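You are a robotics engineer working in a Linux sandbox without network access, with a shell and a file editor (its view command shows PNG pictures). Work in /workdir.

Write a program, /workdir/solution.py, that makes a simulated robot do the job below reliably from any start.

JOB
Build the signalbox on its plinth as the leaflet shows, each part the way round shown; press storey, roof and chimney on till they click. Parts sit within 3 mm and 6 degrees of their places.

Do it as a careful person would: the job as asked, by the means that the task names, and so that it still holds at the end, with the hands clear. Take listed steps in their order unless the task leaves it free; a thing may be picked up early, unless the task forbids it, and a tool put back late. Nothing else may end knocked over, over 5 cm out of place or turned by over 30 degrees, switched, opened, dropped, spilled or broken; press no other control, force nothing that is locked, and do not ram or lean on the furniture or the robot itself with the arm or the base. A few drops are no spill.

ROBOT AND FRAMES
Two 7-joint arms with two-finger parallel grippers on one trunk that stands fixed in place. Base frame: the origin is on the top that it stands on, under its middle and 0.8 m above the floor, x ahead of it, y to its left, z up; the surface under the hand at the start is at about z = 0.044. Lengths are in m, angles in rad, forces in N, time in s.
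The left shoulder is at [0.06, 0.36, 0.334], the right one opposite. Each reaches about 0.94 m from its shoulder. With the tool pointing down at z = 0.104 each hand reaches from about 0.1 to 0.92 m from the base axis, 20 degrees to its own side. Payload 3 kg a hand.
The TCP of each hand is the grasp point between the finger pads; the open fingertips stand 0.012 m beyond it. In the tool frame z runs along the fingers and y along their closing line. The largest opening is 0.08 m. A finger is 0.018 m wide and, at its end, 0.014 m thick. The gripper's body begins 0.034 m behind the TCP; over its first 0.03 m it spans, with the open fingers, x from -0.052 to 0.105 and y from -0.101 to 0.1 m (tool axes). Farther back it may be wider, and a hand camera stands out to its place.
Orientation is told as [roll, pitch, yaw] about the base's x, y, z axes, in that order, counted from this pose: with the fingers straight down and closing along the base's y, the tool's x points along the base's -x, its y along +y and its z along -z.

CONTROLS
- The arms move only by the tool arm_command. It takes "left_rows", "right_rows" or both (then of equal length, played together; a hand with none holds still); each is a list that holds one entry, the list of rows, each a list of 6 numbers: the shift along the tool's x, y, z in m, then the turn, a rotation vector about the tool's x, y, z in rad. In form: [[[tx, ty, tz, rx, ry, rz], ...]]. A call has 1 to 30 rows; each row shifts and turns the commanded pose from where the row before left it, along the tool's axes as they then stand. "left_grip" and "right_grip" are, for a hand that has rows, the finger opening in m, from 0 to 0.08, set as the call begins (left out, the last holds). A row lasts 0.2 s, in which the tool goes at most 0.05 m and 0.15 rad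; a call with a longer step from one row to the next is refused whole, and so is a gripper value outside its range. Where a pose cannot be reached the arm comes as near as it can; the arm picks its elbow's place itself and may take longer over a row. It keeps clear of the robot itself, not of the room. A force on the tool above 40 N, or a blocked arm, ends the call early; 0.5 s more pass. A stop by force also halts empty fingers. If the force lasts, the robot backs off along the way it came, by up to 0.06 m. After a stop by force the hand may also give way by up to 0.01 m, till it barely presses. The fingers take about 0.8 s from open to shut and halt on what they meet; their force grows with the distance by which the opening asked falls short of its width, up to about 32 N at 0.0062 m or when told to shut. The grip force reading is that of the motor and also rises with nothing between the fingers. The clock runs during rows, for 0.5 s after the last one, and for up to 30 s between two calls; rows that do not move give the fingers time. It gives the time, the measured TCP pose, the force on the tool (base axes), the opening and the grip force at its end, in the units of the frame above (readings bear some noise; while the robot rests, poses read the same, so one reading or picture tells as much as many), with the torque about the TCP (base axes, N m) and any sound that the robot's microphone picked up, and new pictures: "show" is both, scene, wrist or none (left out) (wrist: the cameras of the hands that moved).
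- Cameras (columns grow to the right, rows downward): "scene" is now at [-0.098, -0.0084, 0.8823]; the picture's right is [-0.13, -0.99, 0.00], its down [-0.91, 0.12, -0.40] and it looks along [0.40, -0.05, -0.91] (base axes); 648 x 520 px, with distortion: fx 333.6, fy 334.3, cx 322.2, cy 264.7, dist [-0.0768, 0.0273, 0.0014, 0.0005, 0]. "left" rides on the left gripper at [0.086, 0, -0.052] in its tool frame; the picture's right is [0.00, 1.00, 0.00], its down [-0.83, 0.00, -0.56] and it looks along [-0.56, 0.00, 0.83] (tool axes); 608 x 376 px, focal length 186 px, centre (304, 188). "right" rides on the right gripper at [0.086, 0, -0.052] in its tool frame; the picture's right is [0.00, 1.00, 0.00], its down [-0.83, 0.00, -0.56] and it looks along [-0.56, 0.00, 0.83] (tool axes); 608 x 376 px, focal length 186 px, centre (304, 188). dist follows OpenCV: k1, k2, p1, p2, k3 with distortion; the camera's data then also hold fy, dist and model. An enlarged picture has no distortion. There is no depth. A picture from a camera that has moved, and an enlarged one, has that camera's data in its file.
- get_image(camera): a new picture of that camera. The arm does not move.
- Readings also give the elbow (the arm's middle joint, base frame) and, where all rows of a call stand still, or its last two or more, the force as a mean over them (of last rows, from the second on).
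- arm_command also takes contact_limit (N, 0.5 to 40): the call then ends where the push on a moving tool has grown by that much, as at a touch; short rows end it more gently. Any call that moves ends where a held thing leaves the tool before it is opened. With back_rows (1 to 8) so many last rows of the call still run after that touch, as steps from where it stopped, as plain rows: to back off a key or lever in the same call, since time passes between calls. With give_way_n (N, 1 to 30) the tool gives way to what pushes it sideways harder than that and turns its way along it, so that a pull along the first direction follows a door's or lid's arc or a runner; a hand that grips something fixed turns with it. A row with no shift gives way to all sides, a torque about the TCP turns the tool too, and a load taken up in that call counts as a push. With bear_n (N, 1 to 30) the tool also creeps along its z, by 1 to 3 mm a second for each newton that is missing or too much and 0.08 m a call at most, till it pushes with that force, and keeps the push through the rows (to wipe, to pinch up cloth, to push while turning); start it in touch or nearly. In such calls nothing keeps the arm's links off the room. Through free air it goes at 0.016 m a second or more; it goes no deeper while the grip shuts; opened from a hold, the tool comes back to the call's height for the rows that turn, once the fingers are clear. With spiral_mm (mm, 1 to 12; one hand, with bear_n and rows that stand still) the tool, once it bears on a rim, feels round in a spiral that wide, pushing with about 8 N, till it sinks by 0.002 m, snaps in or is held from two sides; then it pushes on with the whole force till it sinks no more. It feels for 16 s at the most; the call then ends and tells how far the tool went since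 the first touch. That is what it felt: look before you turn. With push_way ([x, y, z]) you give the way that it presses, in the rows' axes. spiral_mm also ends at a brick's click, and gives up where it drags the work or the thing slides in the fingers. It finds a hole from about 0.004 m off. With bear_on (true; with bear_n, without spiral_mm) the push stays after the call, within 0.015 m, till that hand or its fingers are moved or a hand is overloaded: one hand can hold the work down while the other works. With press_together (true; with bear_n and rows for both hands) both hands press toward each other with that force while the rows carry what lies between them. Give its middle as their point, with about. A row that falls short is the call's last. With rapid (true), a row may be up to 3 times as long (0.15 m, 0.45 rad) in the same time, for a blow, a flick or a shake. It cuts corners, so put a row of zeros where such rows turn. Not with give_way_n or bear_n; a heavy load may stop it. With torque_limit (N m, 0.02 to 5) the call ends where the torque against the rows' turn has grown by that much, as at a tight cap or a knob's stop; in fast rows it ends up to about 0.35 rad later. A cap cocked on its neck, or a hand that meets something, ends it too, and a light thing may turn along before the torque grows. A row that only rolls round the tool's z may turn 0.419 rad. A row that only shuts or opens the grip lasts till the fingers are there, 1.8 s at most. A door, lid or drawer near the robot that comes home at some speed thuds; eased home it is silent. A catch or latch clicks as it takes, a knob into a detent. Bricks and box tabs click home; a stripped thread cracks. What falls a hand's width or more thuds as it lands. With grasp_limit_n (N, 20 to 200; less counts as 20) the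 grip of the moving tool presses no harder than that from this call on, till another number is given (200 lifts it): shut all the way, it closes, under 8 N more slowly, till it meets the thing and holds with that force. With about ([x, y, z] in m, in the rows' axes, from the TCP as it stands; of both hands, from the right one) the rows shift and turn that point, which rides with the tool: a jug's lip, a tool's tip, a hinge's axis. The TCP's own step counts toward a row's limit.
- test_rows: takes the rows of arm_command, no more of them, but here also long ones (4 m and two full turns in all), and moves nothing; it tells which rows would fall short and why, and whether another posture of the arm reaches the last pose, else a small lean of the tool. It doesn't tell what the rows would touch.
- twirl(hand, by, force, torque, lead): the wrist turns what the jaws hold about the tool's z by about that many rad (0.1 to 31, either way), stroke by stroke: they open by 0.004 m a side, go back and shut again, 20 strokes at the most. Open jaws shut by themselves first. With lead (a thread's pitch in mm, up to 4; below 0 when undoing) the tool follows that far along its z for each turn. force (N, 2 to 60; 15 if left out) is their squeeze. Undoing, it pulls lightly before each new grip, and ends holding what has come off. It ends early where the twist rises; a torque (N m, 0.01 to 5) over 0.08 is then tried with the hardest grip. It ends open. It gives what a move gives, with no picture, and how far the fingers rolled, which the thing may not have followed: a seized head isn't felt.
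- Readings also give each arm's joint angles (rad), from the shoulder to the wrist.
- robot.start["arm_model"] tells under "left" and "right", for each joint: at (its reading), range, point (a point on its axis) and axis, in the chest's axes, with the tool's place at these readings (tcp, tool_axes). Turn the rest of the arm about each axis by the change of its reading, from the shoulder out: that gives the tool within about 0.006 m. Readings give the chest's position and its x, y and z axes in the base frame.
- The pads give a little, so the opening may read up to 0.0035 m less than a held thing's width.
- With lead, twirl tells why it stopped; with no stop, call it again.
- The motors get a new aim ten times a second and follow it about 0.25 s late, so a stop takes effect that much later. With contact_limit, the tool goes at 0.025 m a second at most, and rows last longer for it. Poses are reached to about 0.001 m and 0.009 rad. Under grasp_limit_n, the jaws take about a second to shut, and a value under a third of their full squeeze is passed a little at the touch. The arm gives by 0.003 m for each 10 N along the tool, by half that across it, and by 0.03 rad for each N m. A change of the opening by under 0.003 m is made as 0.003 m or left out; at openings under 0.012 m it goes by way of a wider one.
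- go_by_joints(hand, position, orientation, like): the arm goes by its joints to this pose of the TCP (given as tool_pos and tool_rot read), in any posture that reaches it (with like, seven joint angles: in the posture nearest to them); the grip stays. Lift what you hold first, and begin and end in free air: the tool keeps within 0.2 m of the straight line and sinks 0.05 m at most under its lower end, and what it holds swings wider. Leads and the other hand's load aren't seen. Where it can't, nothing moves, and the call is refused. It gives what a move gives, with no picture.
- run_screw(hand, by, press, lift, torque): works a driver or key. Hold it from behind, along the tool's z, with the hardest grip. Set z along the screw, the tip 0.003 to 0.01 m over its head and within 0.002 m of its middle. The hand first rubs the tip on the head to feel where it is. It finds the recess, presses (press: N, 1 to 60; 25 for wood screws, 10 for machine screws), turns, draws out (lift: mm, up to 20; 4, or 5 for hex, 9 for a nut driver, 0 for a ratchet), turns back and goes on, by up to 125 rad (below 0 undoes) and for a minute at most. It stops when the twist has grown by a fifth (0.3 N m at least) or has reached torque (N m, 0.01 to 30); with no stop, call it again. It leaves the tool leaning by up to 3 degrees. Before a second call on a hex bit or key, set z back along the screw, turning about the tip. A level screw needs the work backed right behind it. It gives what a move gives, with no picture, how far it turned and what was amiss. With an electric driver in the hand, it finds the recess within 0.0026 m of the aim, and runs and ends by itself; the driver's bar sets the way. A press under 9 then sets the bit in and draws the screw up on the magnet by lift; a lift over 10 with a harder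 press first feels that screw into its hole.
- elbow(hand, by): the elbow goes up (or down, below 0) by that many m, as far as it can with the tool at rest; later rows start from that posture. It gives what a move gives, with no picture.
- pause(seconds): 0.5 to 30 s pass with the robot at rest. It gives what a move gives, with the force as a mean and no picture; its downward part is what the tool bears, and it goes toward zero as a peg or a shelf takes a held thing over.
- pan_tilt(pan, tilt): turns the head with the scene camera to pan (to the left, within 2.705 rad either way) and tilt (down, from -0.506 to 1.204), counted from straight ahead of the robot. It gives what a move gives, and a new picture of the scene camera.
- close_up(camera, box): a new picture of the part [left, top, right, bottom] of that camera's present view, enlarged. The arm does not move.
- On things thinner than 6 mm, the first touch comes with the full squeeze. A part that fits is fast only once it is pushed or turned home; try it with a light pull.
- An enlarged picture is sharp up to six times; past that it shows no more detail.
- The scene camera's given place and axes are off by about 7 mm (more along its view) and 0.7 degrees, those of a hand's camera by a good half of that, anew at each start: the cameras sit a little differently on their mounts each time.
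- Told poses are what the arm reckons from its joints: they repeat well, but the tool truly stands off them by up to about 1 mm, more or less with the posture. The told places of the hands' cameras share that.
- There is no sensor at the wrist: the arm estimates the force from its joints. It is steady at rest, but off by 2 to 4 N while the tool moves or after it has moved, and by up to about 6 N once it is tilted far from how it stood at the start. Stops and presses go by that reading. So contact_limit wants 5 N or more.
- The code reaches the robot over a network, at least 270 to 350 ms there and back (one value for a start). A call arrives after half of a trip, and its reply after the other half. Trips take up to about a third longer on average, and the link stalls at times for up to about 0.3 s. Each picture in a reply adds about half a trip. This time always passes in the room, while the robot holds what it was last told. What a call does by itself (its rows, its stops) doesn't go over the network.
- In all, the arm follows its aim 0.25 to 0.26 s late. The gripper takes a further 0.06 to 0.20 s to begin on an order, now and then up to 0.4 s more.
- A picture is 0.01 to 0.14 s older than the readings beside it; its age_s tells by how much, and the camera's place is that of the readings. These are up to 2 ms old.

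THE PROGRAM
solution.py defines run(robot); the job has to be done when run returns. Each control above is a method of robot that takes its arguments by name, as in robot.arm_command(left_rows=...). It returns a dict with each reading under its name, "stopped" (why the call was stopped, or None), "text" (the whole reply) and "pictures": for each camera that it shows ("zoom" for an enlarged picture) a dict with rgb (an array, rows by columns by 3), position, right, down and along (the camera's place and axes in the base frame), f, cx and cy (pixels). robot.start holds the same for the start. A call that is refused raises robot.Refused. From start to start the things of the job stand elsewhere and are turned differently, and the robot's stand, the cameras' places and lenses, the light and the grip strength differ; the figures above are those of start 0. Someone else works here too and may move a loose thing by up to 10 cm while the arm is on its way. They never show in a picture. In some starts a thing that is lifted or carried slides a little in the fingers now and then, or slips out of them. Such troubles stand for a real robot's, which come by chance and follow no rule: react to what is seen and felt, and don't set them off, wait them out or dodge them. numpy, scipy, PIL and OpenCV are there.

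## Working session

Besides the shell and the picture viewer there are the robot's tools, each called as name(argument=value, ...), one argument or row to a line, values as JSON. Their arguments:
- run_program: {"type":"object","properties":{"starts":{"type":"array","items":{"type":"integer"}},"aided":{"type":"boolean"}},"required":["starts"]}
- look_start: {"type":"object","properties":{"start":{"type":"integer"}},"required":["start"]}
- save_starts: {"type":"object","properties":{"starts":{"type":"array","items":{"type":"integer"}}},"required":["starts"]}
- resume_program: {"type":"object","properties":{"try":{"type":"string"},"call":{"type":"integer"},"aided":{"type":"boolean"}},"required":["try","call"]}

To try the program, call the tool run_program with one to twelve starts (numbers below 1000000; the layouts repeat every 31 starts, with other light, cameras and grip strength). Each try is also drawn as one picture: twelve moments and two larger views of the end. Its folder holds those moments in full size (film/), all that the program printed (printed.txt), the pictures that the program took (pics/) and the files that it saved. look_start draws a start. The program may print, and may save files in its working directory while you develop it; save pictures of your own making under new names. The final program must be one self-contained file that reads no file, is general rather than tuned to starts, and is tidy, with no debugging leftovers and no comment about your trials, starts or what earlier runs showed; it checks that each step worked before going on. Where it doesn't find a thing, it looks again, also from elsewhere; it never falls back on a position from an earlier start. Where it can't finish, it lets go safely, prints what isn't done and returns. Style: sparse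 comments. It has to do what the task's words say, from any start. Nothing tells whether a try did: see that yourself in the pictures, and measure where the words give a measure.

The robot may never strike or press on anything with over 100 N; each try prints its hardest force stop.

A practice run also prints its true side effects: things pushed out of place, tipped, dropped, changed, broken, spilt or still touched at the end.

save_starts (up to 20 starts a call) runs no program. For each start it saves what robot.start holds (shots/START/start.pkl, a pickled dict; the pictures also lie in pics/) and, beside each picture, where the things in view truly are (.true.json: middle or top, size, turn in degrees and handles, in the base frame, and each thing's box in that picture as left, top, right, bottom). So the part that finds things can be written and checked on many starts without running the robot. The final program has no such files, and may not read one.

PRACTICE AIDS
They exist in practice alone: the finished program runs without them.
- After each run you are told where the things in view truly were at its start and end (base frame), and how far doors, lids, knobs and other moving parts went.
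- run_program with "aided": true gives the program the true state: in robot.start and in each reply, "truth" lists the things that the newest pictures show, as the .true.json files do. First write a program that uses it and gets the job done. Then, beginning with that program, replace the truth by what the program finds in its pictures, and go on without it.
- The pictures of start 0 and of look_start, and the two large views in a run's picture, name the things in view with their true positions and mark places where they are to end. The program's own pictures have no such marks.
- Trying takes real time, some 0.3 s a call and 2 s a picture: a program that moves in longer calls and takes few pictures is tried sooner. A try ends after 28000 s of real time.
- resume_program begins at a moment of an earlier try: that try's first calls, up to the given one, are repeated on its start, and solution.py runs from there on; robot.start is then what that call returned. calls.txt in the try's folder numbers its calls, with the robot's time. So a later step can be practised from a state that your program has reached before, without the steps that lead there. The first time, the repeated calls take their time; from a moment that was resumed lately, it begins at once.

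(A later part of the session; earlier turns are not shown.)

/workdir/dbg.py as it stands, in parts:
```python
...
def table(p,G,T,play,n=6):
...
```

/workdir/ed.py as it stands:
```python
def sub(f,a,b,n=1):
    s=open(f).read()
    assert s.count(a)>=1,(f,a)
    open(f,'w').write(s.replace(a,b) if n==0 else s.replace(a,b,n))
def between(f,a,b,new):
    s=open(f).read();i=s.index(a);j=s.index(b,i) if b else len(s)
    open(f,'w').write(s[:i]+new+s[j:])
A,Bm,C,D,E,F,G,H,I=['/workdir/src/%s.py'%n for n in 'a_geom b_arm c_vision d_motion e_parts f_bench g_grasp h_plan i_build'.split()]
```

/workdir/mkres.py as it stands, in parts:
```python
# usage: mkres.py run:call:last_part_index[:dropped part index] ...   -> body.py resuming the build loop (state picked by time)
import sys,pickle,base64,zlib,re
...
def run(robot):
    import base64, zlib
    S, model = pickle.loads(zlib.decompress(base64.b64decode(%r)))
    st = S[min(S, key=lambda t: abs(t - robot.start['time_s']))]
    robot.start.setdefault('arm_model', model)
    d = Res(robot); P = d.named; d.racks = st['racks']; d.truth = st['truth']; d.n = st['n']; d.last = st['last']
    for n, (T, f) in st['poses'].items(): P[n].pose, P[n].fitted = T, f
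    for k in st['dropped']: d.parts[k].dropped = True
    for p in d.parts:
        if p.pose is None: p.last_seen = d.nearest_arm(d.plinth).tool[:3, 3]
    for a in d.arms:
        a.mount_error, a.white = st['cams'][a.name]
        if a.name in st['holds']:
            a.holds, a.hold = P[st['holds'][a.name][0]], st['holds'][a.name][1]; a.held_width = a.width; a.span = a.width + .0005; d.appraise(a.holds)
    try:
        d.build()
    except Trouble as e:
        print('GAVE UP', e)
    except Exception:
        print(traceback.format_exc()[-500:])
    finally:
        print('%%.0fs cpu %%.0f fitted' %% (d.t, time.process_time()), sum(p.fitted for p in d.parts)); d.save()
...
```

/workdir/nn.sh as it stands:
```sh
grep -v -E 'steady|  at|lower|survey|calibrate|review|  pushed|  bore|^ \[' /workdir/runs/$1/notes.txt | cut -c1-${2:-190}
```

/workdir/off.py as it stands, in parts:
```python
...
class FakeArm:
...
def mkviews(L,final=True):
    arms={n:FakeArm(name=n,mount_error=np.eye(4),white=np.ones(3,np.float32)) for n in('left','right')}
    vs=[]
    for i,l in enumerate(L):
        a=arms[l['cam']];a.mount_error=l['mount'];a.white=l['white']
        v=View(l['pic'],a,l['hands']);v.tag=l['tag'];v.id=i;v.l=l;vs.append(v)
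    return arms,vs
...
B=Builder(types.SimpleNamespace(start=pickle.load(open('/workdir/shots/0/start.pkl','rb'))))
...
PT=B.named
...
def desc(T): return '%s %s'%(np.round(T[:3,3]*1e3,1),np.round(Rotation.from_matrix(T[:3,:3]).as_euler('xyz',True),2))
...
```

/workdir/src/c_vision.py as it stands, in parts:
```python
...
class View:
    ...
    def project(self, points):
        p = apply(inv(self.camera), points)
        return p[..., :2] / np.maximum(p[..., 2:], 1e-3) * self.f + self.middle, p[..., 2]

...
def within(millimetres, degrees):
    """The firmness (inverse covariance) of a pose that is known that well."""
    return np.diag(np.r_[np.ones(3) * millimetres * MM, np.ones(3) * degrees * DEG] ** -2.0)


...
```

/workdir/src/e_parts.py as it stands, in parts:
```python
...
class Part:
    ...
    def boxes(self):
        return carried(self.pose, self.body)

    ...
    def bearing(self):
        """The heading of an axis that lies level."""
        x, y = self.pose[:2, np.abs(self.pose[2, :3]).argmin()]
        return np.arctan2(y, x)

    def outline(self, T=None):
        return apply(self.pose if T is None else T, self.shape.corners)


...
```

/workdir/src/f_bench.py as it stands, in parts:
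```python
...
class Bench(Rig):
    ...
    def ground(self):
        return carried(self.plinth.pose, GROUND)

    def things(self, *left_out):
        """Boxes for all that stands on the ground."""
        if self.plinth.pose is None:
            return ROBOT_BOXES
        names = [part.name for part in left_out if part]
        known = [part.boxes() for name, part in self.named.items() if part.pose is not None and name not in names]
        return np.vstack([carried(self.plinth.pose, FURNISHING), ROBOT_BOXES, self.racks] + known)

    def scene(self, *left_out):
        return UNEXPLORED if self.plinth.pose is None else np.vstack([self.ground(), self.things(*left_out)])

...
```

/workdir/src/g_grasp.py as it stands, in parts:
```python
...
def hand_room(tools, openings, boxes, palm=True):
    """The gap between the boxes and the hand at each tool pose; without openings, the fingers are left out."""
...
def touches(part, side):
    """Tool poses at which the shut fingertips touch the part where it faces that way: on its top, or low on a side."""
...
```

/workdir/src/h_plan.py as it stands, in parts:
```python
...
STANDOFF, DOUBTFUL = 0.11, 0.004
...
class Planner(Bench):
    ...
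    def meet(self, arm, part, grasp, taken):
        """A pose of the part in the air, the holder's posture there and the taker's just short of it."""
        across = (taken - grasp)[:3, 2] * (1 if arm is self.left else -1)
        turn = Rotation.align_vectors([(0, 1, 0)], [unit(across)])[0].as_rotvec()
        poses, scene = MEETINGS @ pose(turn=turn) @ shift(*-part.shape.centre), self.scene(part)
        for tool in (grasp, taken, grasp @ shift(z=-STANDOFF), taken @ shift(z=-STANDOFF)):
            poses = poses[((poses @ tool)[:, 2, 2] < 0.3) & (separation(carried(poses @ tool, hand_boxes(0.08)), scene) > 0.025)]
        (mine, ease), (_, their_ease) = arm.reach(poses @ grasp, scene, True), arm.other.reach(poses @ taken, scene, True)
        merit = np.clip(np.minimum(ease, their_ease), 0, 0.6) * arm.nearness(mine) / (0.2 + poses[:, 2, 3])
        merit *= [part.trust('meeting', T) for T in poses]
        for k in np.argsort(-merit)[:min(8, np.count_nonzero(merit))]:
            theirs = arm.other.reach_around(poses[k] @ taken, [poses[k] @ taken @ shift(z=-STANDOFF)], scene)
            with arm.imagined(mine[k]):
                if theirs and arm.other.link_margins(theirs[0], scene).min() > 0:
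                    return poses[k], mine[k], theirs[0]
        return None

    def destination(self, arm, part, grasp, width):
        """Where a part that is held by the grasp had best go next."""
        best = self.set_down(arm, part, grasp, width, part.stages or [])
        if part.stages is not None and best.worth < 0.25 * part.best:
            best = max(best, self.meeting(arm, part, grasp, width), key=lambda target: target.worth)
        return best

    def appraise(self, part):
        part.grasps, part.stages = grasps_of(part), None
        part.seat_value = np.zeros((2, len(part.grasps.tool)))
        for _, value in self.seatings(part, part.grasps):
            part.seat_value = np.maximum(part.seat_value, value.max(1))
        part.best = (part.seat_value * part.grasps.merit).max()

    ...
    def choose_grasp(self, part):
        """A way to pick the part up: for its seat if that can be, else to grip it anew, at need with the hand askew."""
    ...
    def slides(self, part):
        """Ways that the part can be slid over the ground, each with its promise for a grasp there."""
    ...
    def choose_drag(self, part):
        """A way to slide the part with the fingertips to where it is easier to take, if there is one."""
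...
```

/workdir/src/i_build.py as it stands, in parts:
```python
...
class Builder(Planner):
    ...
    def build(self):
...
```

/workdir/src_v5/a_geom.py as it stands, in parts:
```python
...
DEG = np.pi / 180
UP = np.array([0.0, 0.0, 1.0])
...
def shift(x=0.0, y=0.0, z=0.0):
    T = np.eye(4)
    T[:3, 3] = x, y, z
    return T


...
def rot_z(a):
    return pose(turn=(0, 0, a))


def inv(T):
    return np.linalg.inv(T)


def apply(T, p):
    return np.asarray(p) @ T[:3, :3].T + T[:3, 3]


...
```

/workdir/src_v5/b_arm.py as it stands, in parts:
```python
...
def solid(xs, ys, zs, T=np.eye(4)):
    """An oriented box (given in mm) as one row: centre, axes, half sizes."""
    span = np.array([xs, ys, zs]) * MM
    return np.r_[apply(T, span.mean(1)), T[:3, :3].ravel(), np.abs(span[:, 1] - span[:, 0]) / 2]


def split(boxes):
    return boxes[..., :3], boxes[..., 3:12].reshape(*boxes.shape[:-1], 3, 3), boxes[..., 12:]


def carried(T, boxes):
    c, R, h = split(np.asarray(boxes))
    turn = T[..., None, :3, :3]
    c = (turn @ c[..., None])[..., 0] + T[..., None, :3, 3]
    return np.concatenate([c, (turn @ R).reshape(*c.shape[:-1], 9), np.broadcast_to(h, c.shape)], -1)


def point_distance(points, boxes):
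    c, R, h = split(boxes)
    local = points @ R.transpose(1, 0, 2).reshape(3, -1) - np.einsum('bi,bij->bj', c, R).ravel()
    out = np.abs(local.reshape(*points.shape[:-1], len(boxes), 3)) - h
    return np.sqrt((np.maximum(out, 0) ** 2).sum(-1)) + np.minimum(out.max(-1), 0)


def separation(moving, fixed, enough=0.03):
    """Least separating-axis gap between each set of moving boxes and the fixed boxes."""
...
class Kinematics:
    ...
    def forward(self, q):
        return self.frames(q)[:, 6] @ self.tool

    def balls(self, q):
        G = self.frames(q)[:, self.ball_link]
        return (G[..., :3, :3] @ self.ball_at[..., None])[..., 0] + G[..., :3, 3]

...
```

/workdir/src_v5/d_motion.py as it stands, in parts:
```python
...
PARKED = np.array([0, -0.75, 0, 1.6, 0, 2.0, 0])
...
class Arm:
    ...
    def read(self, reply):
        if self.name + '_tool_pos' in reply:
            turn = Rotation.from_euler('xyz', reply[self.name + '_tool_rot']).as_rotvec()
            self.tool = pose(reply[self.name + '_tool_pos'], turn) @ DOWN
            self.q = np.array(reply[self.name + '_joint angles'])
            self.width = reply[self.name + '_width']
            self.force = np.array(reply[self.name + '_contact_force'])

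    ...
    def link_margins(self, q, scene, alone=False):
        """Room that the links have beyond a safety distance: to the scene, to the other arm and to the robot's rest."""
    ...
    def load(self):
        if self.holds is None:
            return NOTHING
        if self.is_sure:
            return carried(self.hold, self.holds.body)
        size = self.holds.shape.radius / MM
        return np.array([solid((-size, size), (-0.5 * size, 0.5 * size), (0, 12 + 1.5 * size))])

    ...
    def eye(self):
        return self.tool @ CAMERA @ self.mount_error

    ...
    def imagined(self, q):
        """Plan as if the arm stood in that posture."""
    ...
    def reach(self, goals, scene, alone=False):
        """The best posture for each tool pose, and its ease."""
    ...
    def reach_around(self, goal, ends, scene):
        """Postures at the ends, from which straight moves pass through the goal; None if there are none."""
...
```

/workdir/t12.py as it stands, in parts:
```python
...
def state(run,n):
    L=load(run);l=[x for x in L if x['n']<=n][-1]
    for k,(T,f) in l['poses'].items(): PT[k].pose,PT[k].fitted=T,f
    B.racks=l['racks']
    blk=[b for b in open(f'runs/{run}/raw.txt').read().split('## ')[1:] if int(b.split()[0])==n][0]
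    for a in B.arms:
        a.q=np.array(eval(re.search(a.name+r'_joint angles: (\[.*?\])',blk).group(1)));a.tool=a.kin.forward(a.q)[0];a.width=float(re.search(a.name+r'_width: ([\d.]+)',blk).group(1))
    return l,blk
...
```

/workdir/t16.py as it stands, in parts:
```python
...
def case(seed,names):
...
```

resume_program(
  try="024_start141",
  call=98,
  aided=true,
)

```text
start 141: the program ran to its end; ended at 518 s after 50 calls; force stops 0; side effects: none; picture: runs/026_start141/film.png
truly, at the start (base frame, m): long blind wall middle [0.447, 0.31, 0.044], turned -90.0 degrees; short blind wall middle [0.357, 0.31, 0.044], turned -90.0 degrees; door wall middle [0.312, 0.31, 0.044], turned -90.0 degrees; window wall middle [0.402, 0.31, 0.044], turned -90.0 degrees; plank floor middle [0.248, 0.36, 0.023], turned 79.0 degrees; lever frame middle [0.253, -0.116, 0.034], turned 128.0 degrees; black model heater middle [0.207, -0.26, 0.036], turned -90.0 degrees; green staircase middle [0.122, -0.011, 0.032], turned -163.0 degrees; glazed storey middle [0.26, 0.169, 0.042], turned -5.0 degrees; slate roof middle [0.115, -0.162, 0.021], turned 81.0 degrees; brick chimney middle [0.262, -0.386, 0.022], turned 54.0 degrees; tied bundle of pipes middle [0.527, -0.067, 0.072], turned -90.0 degrees; pipe with the small wire loop middle [0.563, -0.055, 0.071], turned -90.0 degrees; model yard hut middle [0.641, -0.036, 0.075], turned -90.0 degrees; yellow wagon middle [0.544, -0.072, 0.04], turned -90.0 degrees; model goods shed middle [0.705, -0.101, 0.085], turned -90.0 degrees
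truly, at the end (base frame, m): long blind wall middle [0.457, 0.193, 0.02], turned -74.0 degrees; short blind wall middle [0.357, 0.31, 0.044], turned -90.0 degrees; door wall middle [0.312, 0.31, 0.044], turned -90.0 degrees; window wall middle [0.402, 0.31, 0.044], turned -90.0 degrees; plank floor middle [0.248, 0.36, 0.023], turned 79.0 degrees; lever frame middle [0.253, -0.116, 0.034], turned 128.0 degrees; black model heater middle [0.207, -0.26, 0.036], turned -90.0 degrees; green staircase middle [0.122, -0.011, 0.032], turned -163.0 degrees; glazed storey middle [0.26, 0.169, 0.042], turned -5.0 degrees; slate roof middle [0.115, -0.162, 0.021], turned 81.0 degrees; brick chimney middle [0.262, -0.386, 0.022], turned 54.0 degrees; stone plinth middle [0.379, 0.118, 0.049], turned -90.0 degrees; yellow wagon fourth wheelset middle [0.544, 0.041, 0.024], turned to -0.0 degrees (shut 0.0, open 360.0); pipe with the small wire loop middle [0.563, -0.055, 0.071], turned -90.0 degrees; tied bundle of pipes middle [0.527, -0.067, 0.072], turned -90.0 degrees; model yard hut middle [0.641, -0.036, 0.075], turned -90.0 degrees
truly, parts that move: yellow wagon fourth wheelset turns from 0 (shut) to 360 (open) degrees: -0 at the start, -0 to -0 on the way, -0 at the end; stick push rod turns from 0 (shut) to 80 (open) degrees: 0 at the start, 0 to 0 on the way, 0 at the end; digger stick turns from 0 (shut) to 28 (open) degrees: -0 at the start, -0 to -0 on the way, -0 at the end; stick servo horn turns from 0 (shut) to 80 (open) degrees: -0 at the start, -0 to -0 on the way, -0 at the end; bucket link turns from 0 (shut) to 80 (open) degrees: 0 at the start, 0 to 0 on the way, 0 at the end; servo push rod turns from 0 (shut) to 80 (open) degrees: 0 at the start,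 0 to 0 on the way, 0 at the end; bucket rocker turns from 0 (shut) to 80 (open) degrees: -0 at the start, -0 to -0 on the way, -0 at the end
251s the long blind wall lies where no hand can take it
282s the long blind wall lies where no hand can take it
312s the long blind wall lies where no hand can take it
340s the long blind wall lies where no hand can take it
514s cpu 180 fitted 0
```

resume_program(
  try="024_start154",
  call=95,
  aided=true,
)

```text
start 154: the program ran to its end; ended at 591 s after 97 calls; force stops 3, the hardest at 57 N; side effects: none; picture: runs/027_start154/film.png
truly, at the start (base frame, m): long blind wall middle [0.497, 0.26, 0.044], turned -90.0 degrees; short blind wall middle [0.407, 0.26, 0.044], turned -90.0 degrees; door wall middle [0.362, 0.26, 0.044], turned -90.0 degrees; window wall middle [0.452, 0.26, 0.044], turned -90.0 degrees; plank floor middle [0.179, -0.059, 0.013], turned 93.0 degrees; lever frame middle [0.171, -0.26, 0.006], turned 89.0 degrees; black model heater middle [0.257, -0.31, 0.036], turned -90.0 degrees; green staircase middle [0.158, 0.106, 0.032], turned -20.0 degrees; glazed storey middle [0.315, 0.126, 0.042], turned 77.0 degrees; slate roof middle [0.186, 0.218, 0.027], turned 179.0 degrees; brick chimney middle [0.304, -0.336, 0.022], turned 28.0 degrees; leaflet middle [0.44, -0.257, 0.147], turned -90.0 degrees; digger stick middle [0.629, -0.412, 0.229], turned to -0.0 degrees (shut 0.0, open 28.0); stick push rod middle [0.655, -0.417, 0.261], turned to 0.0 degrees (shut 0.0, open 80.0); bucket rocker middle [0.603, -0.405, 0.184], turned to -0.0 degrees (shut 0.0, open 80.0); servo push rod middle [0.612, -0.422, 0.214], turned to 0.0 degrees (shut 0.0, open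 80.0)
truly, at the end (base frame, m): long blind wall middle [0.539, 0.155, 0.013], turned -90.0 degrees; short blind wall middle [0.407, 0.26, 0.044], turned -90.0 degrees; door wall middle [0.362, 0.26, 0.044], turned -90.0 degrees; window wall middle [0.452, 0.26, 0.044], turned -90.0 degrees; plank floor middle [0.179, -0.059, 0.013], turned 93.0 degrees; lever frame middle [0.171, -0.26, 0.006], turned 89.0 degrees; black model heater middle [0.257, -0.31, 0.036], turned -90.0 degrees; green staircase middle [0.158, 0.106, 0.032], turned -20.0 degrees; glazed storey middle [0.315, 0.126, 0.042], turned 77.0 degrees; slate roof middle [0.186, 0.218, 0.027], turned 179.0 degrees; brick chimney middle [0.304, -0.336, 0.022], turned 28.0 degrees; yellow wagon fourth wheelset middle [0.594, -0.009, 0.024], turned to -0.0 degrees (shut 0.0, open 360.0); stone plinth middle [0.429, 0.068, 0.049], turned -90.0 degrees; pipe with the small wire loop middle [0.613, -0.105, 0.071], turned -90.0 degrees; model yard hut middle [0.691, -0.086, 0.075], turned -90.0 degrees; tied bundle of pipes middle [0.577, -0.116, 0.072], turned -90.0 degrees
truly, parts that move: digger stick turns from 0 (shut) to 28 (open) degrees: -0 at the start, -0 to -0 on the way, -0 at the end; stick push rod turns from 0 (shut) to 80 (open) degrees: 0 at the start, 0 to 0 on the way, 0 at the end; bucket rocker turns from 0 (shut) to 80 (open) degrees: -0 at the start, -0 to -0 on the way, -0 at the end; servo push rod turns from 0 (shut) to 80 (open) degrees: 0 at the start, 0 to 0 on the way, 0 at the end; yellow wagon fourth wheelset turns from 0 (shut) to 360 (open) degrees: -0 at the start, -0 to -0 on the way, -0 at the end; bucket link turns from 0 (shut) to 80 (open) degrees: 0 at the start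, 0 to 0 on the way, 0 at the end; yellow wagon third wheelset turns from 0 (shut) to 360 (open) degrees: -0 at the start, -0 to -0 on the way, -0 at the end
282s the fingers did not close on the long blind wall
340s the fingers did not close on the long blind wall
350s the long blind wall lies where no hand can take it
414s the fingers did not close on the long blind wall
587s cpu 175 fitted 0
```

```bash
cd /workdir && sh nn.sh 025_start125 170 | head -40; echo; sh nn.sh 027_start154 170 | head -50
```

```text
[191 0s p0] ===== short blind wall
[195 445s p2] examine short blind wall 0.48 [0.56 0.81] [-0.03  0.31]
[205 462s p5] search short blind wall [[0.43 0.07 0.04]
[209 473s p7] examine short blind wall 0.89 [0.93 0.97] [0.43 0.4 ]
[209 473s p7] found short blind wall [426.4  39.1  41.2] [-90.1  33.4  -1.1] off truth [-2.1  0.1  3.1] [0.97 0.99]
[210 473s p8] grasp left 0.01 way 0 merit 0.19 onward 0.06 meeting [20.5  5.8 30. ] [ 90.   0. 150.]
[214 491s p9] before grasp 0.99 196 [ 0.64 -1.01 -0.15  0.01 -0.22 -0.01]
[216 496s p9] gripped 59.0 60.0 [-1.5 -0.2  0.9]
[218 499s p9] deliver meeting 0.03 [   9.7 -187.   163.8] [ 54.8  45.  106. ]
[229 520s p11] gauge 0.77 417 [-0.25 -0.05  0.02  0.47  2.58 -0.18] [0.75 0.7  0.67 0.62]
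[231 528s p11] gripped 3.3 4.0 [ 1.2 -0.4 -0.7]
[234 532s p11] stop stopped in row 4 (left hand): the arm was blocked ['the left forearm leant on something, up to 49 N']
[235 532s p12] gauge 0.9 84 [ 0.95 -0.54  0.71 -0.1   0.21 -0.09] [0.82 0.56 0.75 0.4 ]
[235 532s p12] deliver seat 0.12 [52.  0. 15.] [ 0.  0. 90.]
[236 543s p12] stop None ['the left forearm leant on something, up to 8 N']
[246 562s p14] gauge 0.82 287 [-2.45  0.14 -3.51 -0.09 -0.81 -0.13] [0.86 0.81 0.81 0.81]
[249 565s p16] gauge 0.81 290 [ 0.65  0.08 -0.16 -0.07 -0.07 -0.06] [0.84 0.79 0.79 0.79]
[257 578s p18] misfit 0.92 319 [1.08 0.07 0.74] [0.73 0.24 0.65 0.71 0.46 0.47]

[95 0s p0] ===== long blind wall
[99 245s p2] examine long blind wall 0.85 [0.99 0.99] [0.38 0.33]
[99 245s p2] found long blind wall [563.4 153.9  16.8] [-78.2   0.3  87.9] off truth [1.  1.  7.9] [0.99 0.98]
[100 245s p3] grasp left 0.0 way 1 merit 0.16 onward 0.24 meeting [14.3 -9.5 30. ] [-90.   0. 180.]
[100 245s p3] grasp left 0.0 way 1 merit 0.16 onward 0.24 meeting [14.3 -9.5 30. ] [-90.   0. 180.]
[104 275s p4] before grasp 0.91 209 [ 1.3  -0.03 -0.54  0.52  0.6   0.29]
[106 280s p4] stop sed its limit at 48 N (the readings are from after the stop) 
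[106 280s p4] gripped 25.4 60.0 [-1.7  1.4  1.8]
[108 282s p4] TROUBLE the fingers did not close on the long blind wall
[115 298s p6] examine long blind wall 0.89 [0.98 0.99] [0.4  0.39]
[115 298s p6] found long blind wall [569.7 156.2  16. ] [-78.5  -0.4  90.1] off truth [1.3 1.1 9. ] [0.98 0.98]
[116 298s p7] grasp left 0.0 way 13 merit 0.13 onward 0.24 meeting [-14.3  11.   30. ] [ 90.   0. 180.]
[116 298s p7] grasp left 0.0 way 13 merit 0.13 onward 0.24 meeting [-14.3  11.   30. ] [ 90.   0. 180.]
[120 333s p8] before grasp 0.92 218 [ 1.54  0.92 -0.89 -0.23  0.02  0.06]
[122 337s p8] stop sed its limit at 57 N (the readings are from after the stop) 
[122 337s p8] gripped 36.1 60.0 [-1.1 -0.1  1.1]
[124 340s p8] TROUBLE the fingers did not close on the long blind wall
[129 350s p10] examine long blind wall 0.85 [0.95 0.97] [0.36 0.38]
[129 350s p10] found long blind wall [511.  156.   20.4] [-101.7    0.1  -90.1] off truth [1.4 1.  1.3] [0.93 0.94]
[130 350s p11] TROUBLE the long blind wall lies where no hand can take it
[135 378s p13] examine long blind wall 0.81 [0.96 0.91] [0.35 0.33]
[135 378s p13] found long blind wall [511.9 153.5  32.6] [-100.1   -1.9  -90. ] off truth [ 2.5 -1.6 14.4] [0.77 0.53]
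[136 378s p14] grasp right 0.01 way 0 merit 0.1 onward 0.3 meeting [ 28.7 -11.   30. ] [90.  0. -0.]
[143 406s p15] before grasp 0.61 179 [-0.46 -0.71 -2.94  0.18  0.45 -0.85]
[145 411s p15] gripped 0.0 60.0 [-1.9  2.   1.6]
[147 414s p15] TROUBLE the fingers did not close on the long blind wall
[155 434s p17] examine long blind wall 0.9 [0.99 0.99] [0.41 0.4 ]
[155 434s p17] found long blind wall [569.5 156.1  15. ] [-78.6  -0.4  89.9] off truth [1.1 1.1 7.9] [0.93 0.93]
[156 434s p18] grasp left 0.0 way 13 merit 0.13 onward 0.24 meeting [-14.3  11.   30. ] [ 90.   0. 180.]
[156 434s p18] grasp left 0.0 way 13 merit 0.13 onward 0.24 meeting [-14.3  11.   30. ] [ 90.   0. 180.]
[161 470s p19] before grasp 0.94 214 [ 1.19  0.66 -0.88 -0.15 -0.02  0.07]
[163 474s p19] stop sed its limit at 52 N (the readings are from after the stop) 
[163 474s p19] gripped 35.8 60.0 [-0.2 -1.   1.5]
[165 477s p19] TROUBLE the fingers did not close on the long blind wall
[171 486s p21] examine long blind wall 0.8 [0.97 0.95] [0.34 0.31]
[171 486s p21] found long blind wall [569.4 155.    8.3] [-78.3   0.1  89.7] off truth [1.  0.1 1.3] [0.96 0.96]
[172 486s p22] TROUBLE the long blind wall lies where no hand can take it
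[176 508s p24] examine long blind wall 0.77 [1.   0.99] [0.29 0.26]
[176 508s p24] found long blind wall [570.  155.9   8.5] [-81.   -0.2  90.1] off truth [1.4 0.8 0.2] [0.7  0.68]
[177 508s p25] TROUBLE the long blind wall lies where no hand can take it
[181 533s p27] examine long blind wall 0.83 [0.99 0.99] [0.34 0.32]
[181 533s p27] found long blind wall [569.4 155.7   7.3] [-78.2  -0.2  90. ] off truth [1.1 0.6 0.5] [0.93 0.96]
[182 533s p28] TROUBLE the long blind wall lies where no hand can take it
[186 560s p30] examine long blind wall 0.8 [1.   0.89] [0.33 0.32]
[186 560s p30] found long blind wall [571.2 155.5  13.4] [ 83.6   0.2 -90.2] off truth [2.4 0.6 3.7] [0.42 0.48]
[187 560s p31] TROUBLE the long blind wall lies where no hand can take it
[191 587s p33] examine long blind wall 0.83 [0.99 0.99] [0.35 0.32]
[191 587s p33] found long blind wall [569.6 155.6   7.7] [-78.2  -0.4  89.9] off truth [1.2 0.6 0.9] [0.94 0.96]
[192 587s p34] TROUBLE the long blind wall lies where no hand can take it
```

```bash
cd /workdir && grep -l 'leant' runs/0{1,2}*/raw.txt; cat > t17.py <<'E'
from t12 import *
import glob
for f in sorted(glob.glob('runs/02*/raw.txt')):
    run=f.split('/')[1]
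    for blk in open(f).read().split('## ')[1:]:
        m=re.search(r'the (\w+) (\w+) leant on something, up to (\d+)',blk)
        if m:
            n=int(blk.split()[0])
            try: l,_=state(run,n)
            except IndexError: continue
            a=getattr(B,m.group(1));balls=a.kin.balls(a.q)[0];s=a.kin.ball_size
            D=point_distance(balls,B.scene())-s[:,None];D[:4]=9;i,j=np.unravel_index(D.argmin(),D.shape)
            E=np.linalg.norm(balls[:,None]-a.other.kin.balls(a.other.q)[0],axis=2)-s[:,None]-s
            print(run,n,m.group(1),m.group(2),m.group(3),blk.split('\n')[0][4:30],np.round(a.q,2),'scene',i,j,round(D.min(),3),np.round(balls[i],2),'other',np.unravel_index(E.argmin(),E.shape)[0],round(E.min(),3),np.round(a.link_margins(a.q,B.scene())[0],3))
E
python3 t17.py
```

```text
runs/020_start39/raw.txt
runs/020_start45/raw.txt
runs/023_start110/raw.txt
runs/024_start125/raw.txt
runs/025_start125/raw.txt
020_start39 490 left wrist 19 go_by_joints {'hand': 'lef [ 0.75 -0.99 -0.28  2.05  1.04  1.17 -1.12] scene 15 11 -0.01 [0.27 0.45 0.87] other 1 0.313 [-0.018  0.392  0.317]
020_start45 181 left forearm 61 go_by_joints {'hand': 'lef [ 1.48 -1.19 -0.3   1.99  2.24 -0.16 -2.34] scene 5 11 -0.045 [0.11 0.64 0.51] other 0 0.239 [-0.053  0.254  0.271]
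023_start110 426 right forearm 7 arm_command {'right_rows': [-0.12  0.23  0.22  2.88  2.34 -0.01 -2.66] scene 23 2 -0.006 [ 0.27 -0.43  0.04] other 0 0.456 [0.018 0.435 0.014]
023_start110 427 right forearm 5 arm_command {'right_rows': [-0.1   0.23  0.21  2.88  2.34 -0.01 -2.67] scene 23 2 -0.007 [ 0.27 -0.43  0.04] other 0 0.456 [0.018 0.435 0.015]
024_start125 126 left forearm 49 arm_command {'left_rows':  [ 1.36  0.62 -1.19  2.46  1.58  2.5   1.01] scene 15 11 -0.002 [0.48 0.28 0.22] other 23 0.072 [-0.01   0.048  0.164]
024_start125 128 left forearm 13 go_by_joints {'hand': 'lef [ 1.36  0.62 -1.19  2.45  1.58  2.5   1.01] scene 15 11 -0.003 [0.49 0.28 0.22] other 23 0.074 [-0.011  0.05   0.166]
024_start125 129 left forearm 6 go_by_joints {'hand': 'rig [ 1.36  0.62 -1.19  2.45  1.58  2.5   1.01] scene 15 11 -0.003 [0.49 0.28 0.22] other 23 0.083 [-0.011  0.045  0.166]
025_start125 234 left forearm 49 arm_command {'left_rows':  [-0.42  0.33  0.72  2.43  0.96  1.47 -3.06] scene 15 11 -0.003 [0.52 0.26 0.24] other 22 0.054 [-0.011  0.03   0.193]
025_start125 236 left forearm 8 go_by_joints {'hand': 'lef [-0.4   0.24  0.78  2.45  1.05  1.5  -3.03] scene 15 11 0.026 [0.5  0.23 0.27] other 22 0.027 [0.018 0.003 0.184]
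```

```bash
cd /workdir && python3 - <<'E'
from ed import *
between(H,'''        for k in np.argsort(-merit)[:min(8, np.count_nonzero(merit))]:''','''    def destination(''','''        for T in poses[np.argsort(-merit)[:min(12, np.count_nonzero(merit))]]:
            mine = arm.reach_around(T @ grasp, [T @ grasp, T @ grasp @ shift(z=-STANDOFF)], scene)
            theirs = mine and arm.other.reach_around(T @ taken, [T @ taken @ shift(z=-STANDOFF)], scene)
            if theirs:
                with arm.imagined(mine[0]):
                    if arm.other.link_margins(theirs[0], scene).min() > 0:
                        return T, mine[0], theirs[0]
        return None

''')
sub('mkres.py',"    try:\n        d.build()","""    import types
    d.sightings = [types.SimpleNamespace(pose=np.eye(4), home=np.eye(4), hold=within(.01, .001), trust=np.ones(2), rows=[(a, np.eye(4), inv(a.mount_error), within(.3, .05)) for a in d.arms])]
    try:
        d.build()""")
E
cat > t18.py <<'E'
from t12 import *
from dbg import table
l,blk=state('024_start141',96);p=PT['long blind wall'];p.pose=load('024_start141')[32]['poses'][p.name][0];print(desc(inv(B.plinth.pose)@p.pose),np.round(apply(inv(B.plinth.pose),p.outline())*1e3))
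for a in B.arms: a.q=PARKED;a.tool=a.kin.forward(PARKED)[0]
B.appraise(p);table(p,p.grasps,p.pose,0.004,6)
S=sorted(B.slides(p),key=lambda s:-s[0]);print(len(S),[(round(a,3),np.round(b*1e3)) for a,b in S[:5]])
for side in [UP]:
    tools=touches(p,side);shut=np.zeros(len(tools));r=hand_room(shift(*.005*side)@tools,shut,B.things(p));print(len(tools),(r>.002).sum(),(B.left.reach(tools[r>.002],B.scene(p),True)[1]>0).sum())
print(separation(p.boxes()[None],B.scene(p)),[ (i,round(separation(p.boxes()[None],b[None])[0],4)) for i,b in enumerate(B.scene(p)) if separation(p.boxes()[None],b[None])[0]<0.002])
E
python3 t18.py
```

```text
[-55.2  49.9   2. ] [-101.16    2.99   15.59] [[-102.   37.    6.]
 [-102.   36.    3.]
 [  -9.   63.    1.]
 [  -9.   63.   -3.]
 [-118.   94.   -5.]
 [-118.   93.   -9.]
 [ -25.  120.  -10.]
 [ -25.  119.  -14.]]
  c1 tcp [43.  7. 30.] z [-0.2  -0.   -0.98] x [-0.3  1.   0.1] w 60 merit 0.11 room -3.6 L 1.00 R 0.59
  c1 tcp [43.  7. 30.] z [-0.2  -0.   -0.98] x [ 0.3 -1.  -0.1] w 60 merit 0.11 room -3.6 L 0.96 R 0.93
  c0 tcp [-43.  -7.  30.] z [-0.2  -0.   -0.98] x [-0.3  1.   0.1] w 60 merit 0.11 room -3.6 L 1.00 R 0.59
  c0 tcp [-43.  -7.  30.] z [-0.2  -0.   -0.98] x [ 0.3 -1.  -0.1] w 60 merit 0.11 room -3.6 L 0.96 R 0.93
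  c1 tcp [44.  7. 30.] z [-0.17 -0.1  -0.98] x [-0.3  1.  -0.1] w 60 merit 0.11 room -4.0 L 1.00 R 0.53
  c1 tcp [44.  7. 30.] z [-0.17 -0.1  -0.98] x [ 0.3 -1.   0.1] w 60 merit 0.11 room -4.0 L 0.99 R 1.00
11 [(np.float64(0.001), array([ -4., -35.,   0.])), (np.float64(0.001), array([-14.,  -4.,   0.])), (np.float64(0.001), array([-12.,  -9.,   0.])), (np.float64(0.0), array([ -7., -13.,   0.])), (np.float64(0.0), array([-15.,   2.,   0.]))]
400 64 62
[-0.005] [(1, np.float64(-0.0)), (9, np.float64(-0.0051)), (60, np.float64(0.0003))]
```

```bash
cd /workdir && cat > t19.py <<'E'
from off import *
def overlay(run,ids,boxes,f=1.35):
    L=load(run);arms,vs=mkviews(L);ims=[]
    for i in ids:
        v=vs[i];v.arm=FakeArm(name=v.arm.name,mount_error=L[-1]['mount'] if L[-1]['cam']==v.arm.name else L[i]['mount']);K=L[-1]['poses']['plinth'][0]
        im=cv2.resize(np.clip(v.rgb*1.4,0,255).astype(np.uint8),None,fx=f,fy=f,interpolation=cv2.INTER_CUBIC)
        for c,R,h in zip(*split(carried(K,np.array(boxes)))):
            S=np.array(list(itertools.product((-1,1),repeat=3)));uv=(v.project(c+S*h@R.T)[0]+.5)*f
            for a,b in itertools.combinations(range(8),2):
                if np.abs(S[a]-S[b]).sum()==2 and S[a][2]+S[b][2]>=0: cv2.line(im,tuple(np.round(uv[a]).astype(int)),tuple(np.round(uv[b]).astype(int)),(0,255,0),1)
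        ims.append(im)
    return ims
if __name__=='__main__':
    import sys
    bx=eval(sys.argv[1]);bx=[solid(*b) for b in bx]
    ims=overlay('024_start154',[27,28,31],bx)+overlay('024_start141',[27],bx)
    cv2.imwrite('v/a.png',np.vstack([np.hstack(ims[:2]),np.hstack(ims[2:])])[...,::-1])
E
python3 t19.py "[((-165,100),(112,215),(-24,-16)),((-160,100),(132,135),(-16,-9)),((-160,100),(185,188),(-16,-9)),((-162,-100),(130,200),(-24,20)),((-79,-53),(28,54),(-10,-4)),((77,103),(-54,-28),(-10,-4))]"
```

```text
(no output)
```

View /workdir/v/a.png

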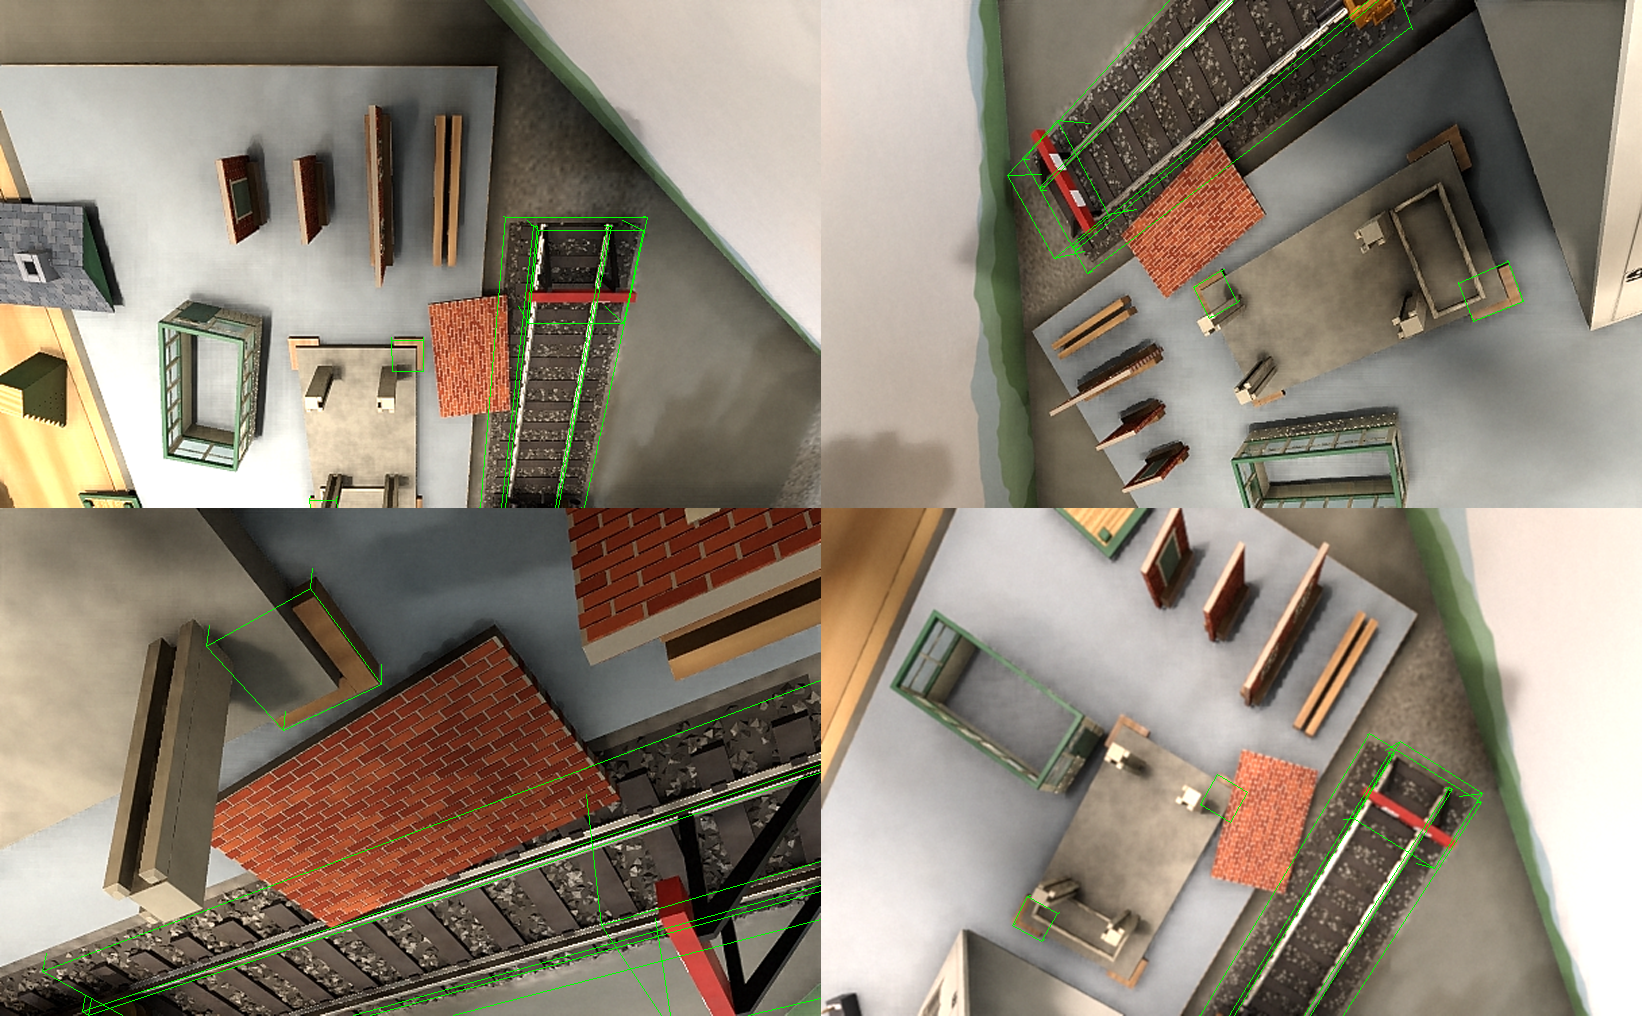

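```bash
cd /workdir && python3 - <<'E'
from ed import *
between(F,'''    solid((-165, 100), (112, 215), (-24, -9))''','''PATCHES = [''','''    solid((-165, 100), (112, 215), (-24, -18)), solid((-162, -102), (131, 195), (-24, 20)),
    solid((-900, 900), (280, 400), (-24, 1200), rot_z(53.3 * DEG)), solid((440, 460), (-182, -162), (-10, 0)),
    *[solid((-162, 100), ys, (-24, -10)) for ys in ((134, 139), (185, 190))],
    *[solid(xs, ys, (-10, -4)) for xs in ((-79, -53), (77, 103)) for ys in ((-54, -28), (28, 54))]])
''')
E
sed -n 4,14p src/f_bench.py; cat >> t18.py <<'E'
c=B.choose_grasp(p);print(c and (c.value,c.opening));d=B.choose_drag(p);print(d and (d.side,d.travel))
E
python3 t18.py | tail -12;export OMP_NUM_THREADS=1 OPENBLAS_NUM_THREADS=1; (timeout 500 python3 t16.py 0 20 > o1.txt 2>&1 & timeout 500 python3 t16.py 40 60 > o2.txt 2>&1; wait); cat o1.txt o2.txt
```

```text
UNEXPLORED = np.array([solid((-100, 1200), (-900, 900), (-100, 120)), solid((360, 1200), (-900, 900), (0, 290)),
                       solid((550, 700), (-900, 900), (0, 1200), rot_z(53.3 * DEG)), *ROBOT_BOXES])
GROUND = np.array([solid((-900, 900), (-700, 900), (-100, -24)), solid((-251, 549), (-222, 98), (-100, -10))])
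FURNISHING = np.array([
    solid((122, 550), (0, 30), (0, 306), shift(0, -0.090, -0.005) @ rot_x(-30 * DEG)),
    solid((122, 550), (-60, 110), (-10, 40)), solid((122, 550), (-25, 110), (40, 100)), solid((122, 550), (10, 110), (100, 255)),
    solid((45, 900), (112, 215), (-24, 80)), solid((60, 900), (215, 600), (-24, 150)), solid((380, 650), (130, 330), (-24, 300)),
    solid((-165, 100), (112, 215), (-24, -18)), solid((-162, -102), (131, 195), (-24, 20)),
    solid((-900, 900), (280, 400), (-24, 1200), rot_z(53.3 * DEG)), solid((440, 460), (-182, -162), (-10, 0)),
    *[solid((-162, 100), ys, (-24, -10)) for ys in ((134, 139), (185, 190))],
 [ -25.  119.  -14.]]
  c1 tcp [-29.  11.  30.] z [-0.2  -0.   -0.98] x [-0.3  1.   0.1] w 60 merit 0.10 room 0.9 L 1.00 R -0.49
  c0 tcp [ 29. -11.  30.] z [-0.2  -0.   -0.98] x [-0.3  1.   0.1] w 60 merit 0.10 room 0.9 L 1.00 R -0.49
  c1 tcp [-17.  12.  30.] z [-0.26  0.25 -0.93] x [-0.2  0.9  0.3] w 60 merit 0.10 room -0.0 L 1.00 R -1.50
  c0 tcp [ 17. -12.  30.] z [-0.26  0.25 -0.93] x [-0.2  0.9  0.3] w 60 merit 0.10 room -0.0 L 1.00 R -1.50
  c1 tcp [-28.  10.  30.] z [-0.17 -0.1  -0.98] x [-0.3  1.  -0.1] w 60 merit 0.13 room -0.2 L 1.00 R 0.16
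  c0 tcp [ 28. -10.  30.] z [-0.17 -0.1  -0.98] x [-0.3  1.  -0.1] w 60 merit 0.13 room -0.2 L 1.00 R 0.16
11 [(np.float64(0.001), array([ -4., -35.,   0.])), (np.float64(0.001), array([-14.,  -4.,   0.])), (np.float64(0.001), array([-12.,  -9.,   0.])), (np.float64(0.0), array([ -7., -13.,   0.])), (np.float64(0.0), array([-15.,   2.,   0.]))]
400 66 63
[-0.] [(1, np.float64(-0.0)), (65, np.float64(0.0003))]
(np.float64(0.001251464093179364), np.float64(0.077))
None
0 long blin [-116   78    2] 19 ok 0.0104 7s
1 short bli [  2 -45   2] 0 ok 0.0063 8s
2 window wa [-79 -21  32] 33 ok 0.1387 8s
3 door wall [-117  -29   -8] 0 ok 0.0046 13s
4 long blin [-102  103   10] 38 FAIL 13s
5 short bli [ -5 -14   2] 0 FAIL 50s
6 window wa [-101 -100   -5] 3 ok 0.0280 5s
7 door wall [-35 -10  22] 23 ok 0.0421 8s
8 long blin [ 10 -30   2] 0 top[-11 -33] ok 0.0254 41s
9 short bli [-123  -81   -8] 0 top[ 87 -25] side[89 10] ok 0.0015 170s
10 window wa [-138  -24    4] 12 top[-29  20] top[51 74] ok 0.0138 86s
11 door wall [-89  19  -1] 12 ok 0.0473 9s
12 long blin [-38  62  -1] 13 top[-5 14] FAIL 33s
13 short bli [17 45 26] 34 ok 0.0086 13s
40 long blin [-92   6  -2] 11 FAIL 11s
41 short bli [-13 -12   2] 0 FAIL 31s
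42 window wa [-123   29    5] 15 ok 0.0556 5s
43 door wall [-126  -81   -8] 0 ok 0.0099 15s
44 long blin [-167   81    5] 25 ok 0.0047 10s
45 short bli [-85  -3   0] 12 top[-24 -25] top[ -2 -60] ok 0.0016 97s
46 window wa [-178    4    7] 0 ok 0.0105 12s
47 door wall [ -3 -91  -8] 0 top[-86 -25] ok 0.0258 98s
48 long blin [-121   55   24] 42 ok 0.1163 6s
49 short bli [24  0 14] 33 FAIL 19s
50 window wa [-129   -6    4] 14 ok 0.0225 10s
51 door wall [-182  -39    7] 0 ok 0.1108 9s
52 long blin [-75  43  18] 24 ok 0.2021 11s
53 short bli [47  3 30] 31 ok 0.0069 12s
54 window wa [-148   45    7] 0 ok 0.0065 11s
55 door wall [-125  -20   -8] 0 ok 0.0029 38s
56 long blin [-38  63  28] 42 ok 0.1648 5s
57 short bli [-108   55   -8] 0 FAIL 34s
```

```bash
cd /workdir && cat > t20.py <<'E'
from t16 import *
names=['long blind wall','short blind wall','window wall','door wall'];ims=[]
for seed in map(int,sys.argv[1:]):
    p,r=case(seed,names);B.appraise(p);K=inv(B.plinth.pose)
    S=sorted(B.slides(p),key=lambda s:-s[0]);print(seed,desc(K@p.pose),len(S),[(round(float(a),4),np.round(K[:2,:3]@b*1e3).tolist()) for a,b in S[:4]])
    out=[]
    for side in [UP]+[rot_z(p.bearing() + k * np.pi / 2)[:3, 0] for k in range(4)]:
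        tools=touches(p,side);shut=np.zeros(len(tools));r=np.min([hand_room(shift(*.005*side)@tools@shift(z=-b),shut,B.things(p)) for b in (0,.02,.04)],axis=0) if len(tools) else np.zeros(0)
        out.append((np.round(K[:3,:3]@side,1).tolist(),len(tools),int((r>.002).sum()),int((r>.0).sum())))
    print('   ',out)
    im=np.full((330,420,3),255,np.uint8)
    for boxes,col in ((B.ground()[1:],(200,200,200)),(B.things(p),(0,0,0)),(p.boxes(),(0,0,255))):
        for c,R,h in zip(*split(carried(K,boxes))):
            P=c+np.array(list(itertools.product((-1,1),repeat=3)))*h@R.T
            cv2.polylines(im,[cv2.convexHull(np.c_[270+P[:,0]*1e3,180-P[:,1]*1e3].astype(np.int32))],True,col)
    cv2.putText(im,str(seed),(5,20),0,0.7,(0,0,255));ims.append(im)
while len(ims)%4: ims.append(ims[0]*0)
cv2.imwrite('v/a.png',np.vstack([np.hstack(ims[k:k+4]) for k in range(0,len(ims),4)]))
E
python3 t20.py 5 41 49 57 4 40 28 36
```

```text
5 [-31.8  -0.5   2. ] [ -90.      0.   -116.24] 9 [(0.0015, [19.0, -57.0]), (0.001, [11.0, -33.0]), (0.0007, [-2.0, -35.0]), (0.0005, [10.0, -11.0])]
    [([0.0, 0.0, 1.0], 400, 5, 8), ([-0.4, -0.9, 0.0], 400, 2, 5), ([0.9, -0.4, 0.0], 386, 0, 0), ([0.4, 0.9, 0.0], 400, 0, 0), ([-0.9, 0.4, 0.0], 386, 0, 0)]
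41 [-37.9   4.1   2. ] [ -90.02   -0.   -122.14] 6 [(0.0022, [52.0, -73.0]), (0.0017, [35.0, -49.0]), (0.0011, [20.0, -29.0]), (0.0005, [13.0, -8.0])]
    [([0.0, 0.0, 1.0], 400, 3, 7), ([-0.5, -0.8, 0.0], 400, 0, 0), ([0.8, -0.5, 0.0], 386, 0, 0), ([0.5, 0.8, 0.0], 400, 0, 0), ([-0.8, 0.5, 0.0], 386, 0, 0)]
49 [-5.9  0.9 14.1] [ 90.08 -33.36  89.01] 2 [(-0.0, [-15.0, 0.0]), (-0.0001, [-35.0, 1.0])]
    [([0.0, 0.0, 1.0], 400, 4, 19), ([1.0, -0.0, 0.0], 194, 0, 0), ([0.0, 1.0, 0.0], 144, 0, 0), ([-1.0, 0.0, 0.0], 194, 1, 2), ([-0.0, -1.0, 0.0], 344, 27, 33)]
57 [-95.1  81.6  -8. ] [-89.98  -0.02 153.65] 1 [(-0.0005, [7.0, 13.0])]
    [([0.0, 0.0, 1.0], 400, 15, 30), ([-0.9, 0.4, 0.0], 400, 0, 0), ([-0.4, -0.9, 0.0], 386, 0, 0), ([0.9, -0.4, 0.0], 400, 0, 0), ([0.4, 0.9, 0.0], 386, 35, 51)]
4 [-121.6  117.    28.9] [-128.45   -0.02 -125.18] 22 [(0.0008, [8.0, -13.0]), (0.0007, [3.0, -15.0]), (0.0007, [12.0, -9.0]), (0.0006, [89.0, 15.0])]
    [([0.0, 0.0, 1.0], 400, 148, 159), ([-0.6, -0.8, 0.0], 162, 0, 0), ([0.8, -0.6, 0.0], 257, 26, 35), ([0.6, 0.8, 0.0], 162, 21, 21), ([-0.8, 0.6, 0.0], 126, 0, 0)]
40 [-62.8   8.9   4.1] [-100.92    0.83   94.58] 5 [(0.0004, [1.0, -15.0]), (0.0003, [-5.0, -14.0]), (-0.0004, [-1.0, 15.0]), (-0.0009, [-3.0, 35.0])]
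    [([0.0, 0.0, 1.0], 400, 13, 22), ([-0.1, 1.0, 0.0], 266, 39, 45), ([-1.0, -0.1, 0.0], 349, 0, 0), ([0.1, -1.0, 0.0], 252, 1, 3), ([1.0, 0.1, 0.0], 227, 0, 0)]
28 [-24.2  43.7   2. ] [ -90.01   -0.01 -129.59] 3 [(0.0001, [-10.0, -12.0]), (-0.0001, [10.0, 12.0]), (-0.0001, [22.0, 27.0])]
    [([0.0, 0.0, 1.0], 400, 14, 19), ([-0.6, -0.8, 0.0], 363, 0, 0), ([0.8, -0.6, 0.0], 368, 0, 2), ([0.6, 0.8, 0.0], 363, 4, 5), ([-0.8, 0.6, 0.0], 368, 12, 31)]
36 [-66.5  46.9  18.9] [116.75   0.09 -74.47] 3 [(0.0004, [4.0, -14.0]), (-0.0004, [-4.0, 14.0]), (-0.0009, [-9.0, 34.0])]
    [([0.0, 0.0, 1.0], 400, 83, 102), ([0.3, -1.0, 0.0], 180, 0, 0), ([1.0, 0.3, 0.0], 132, 0, 1), ([-0.3, 1.0, 0.0], 176, 23, 29), ([-1.0, -0.3, 0.0], 297, 0, 0)]
```

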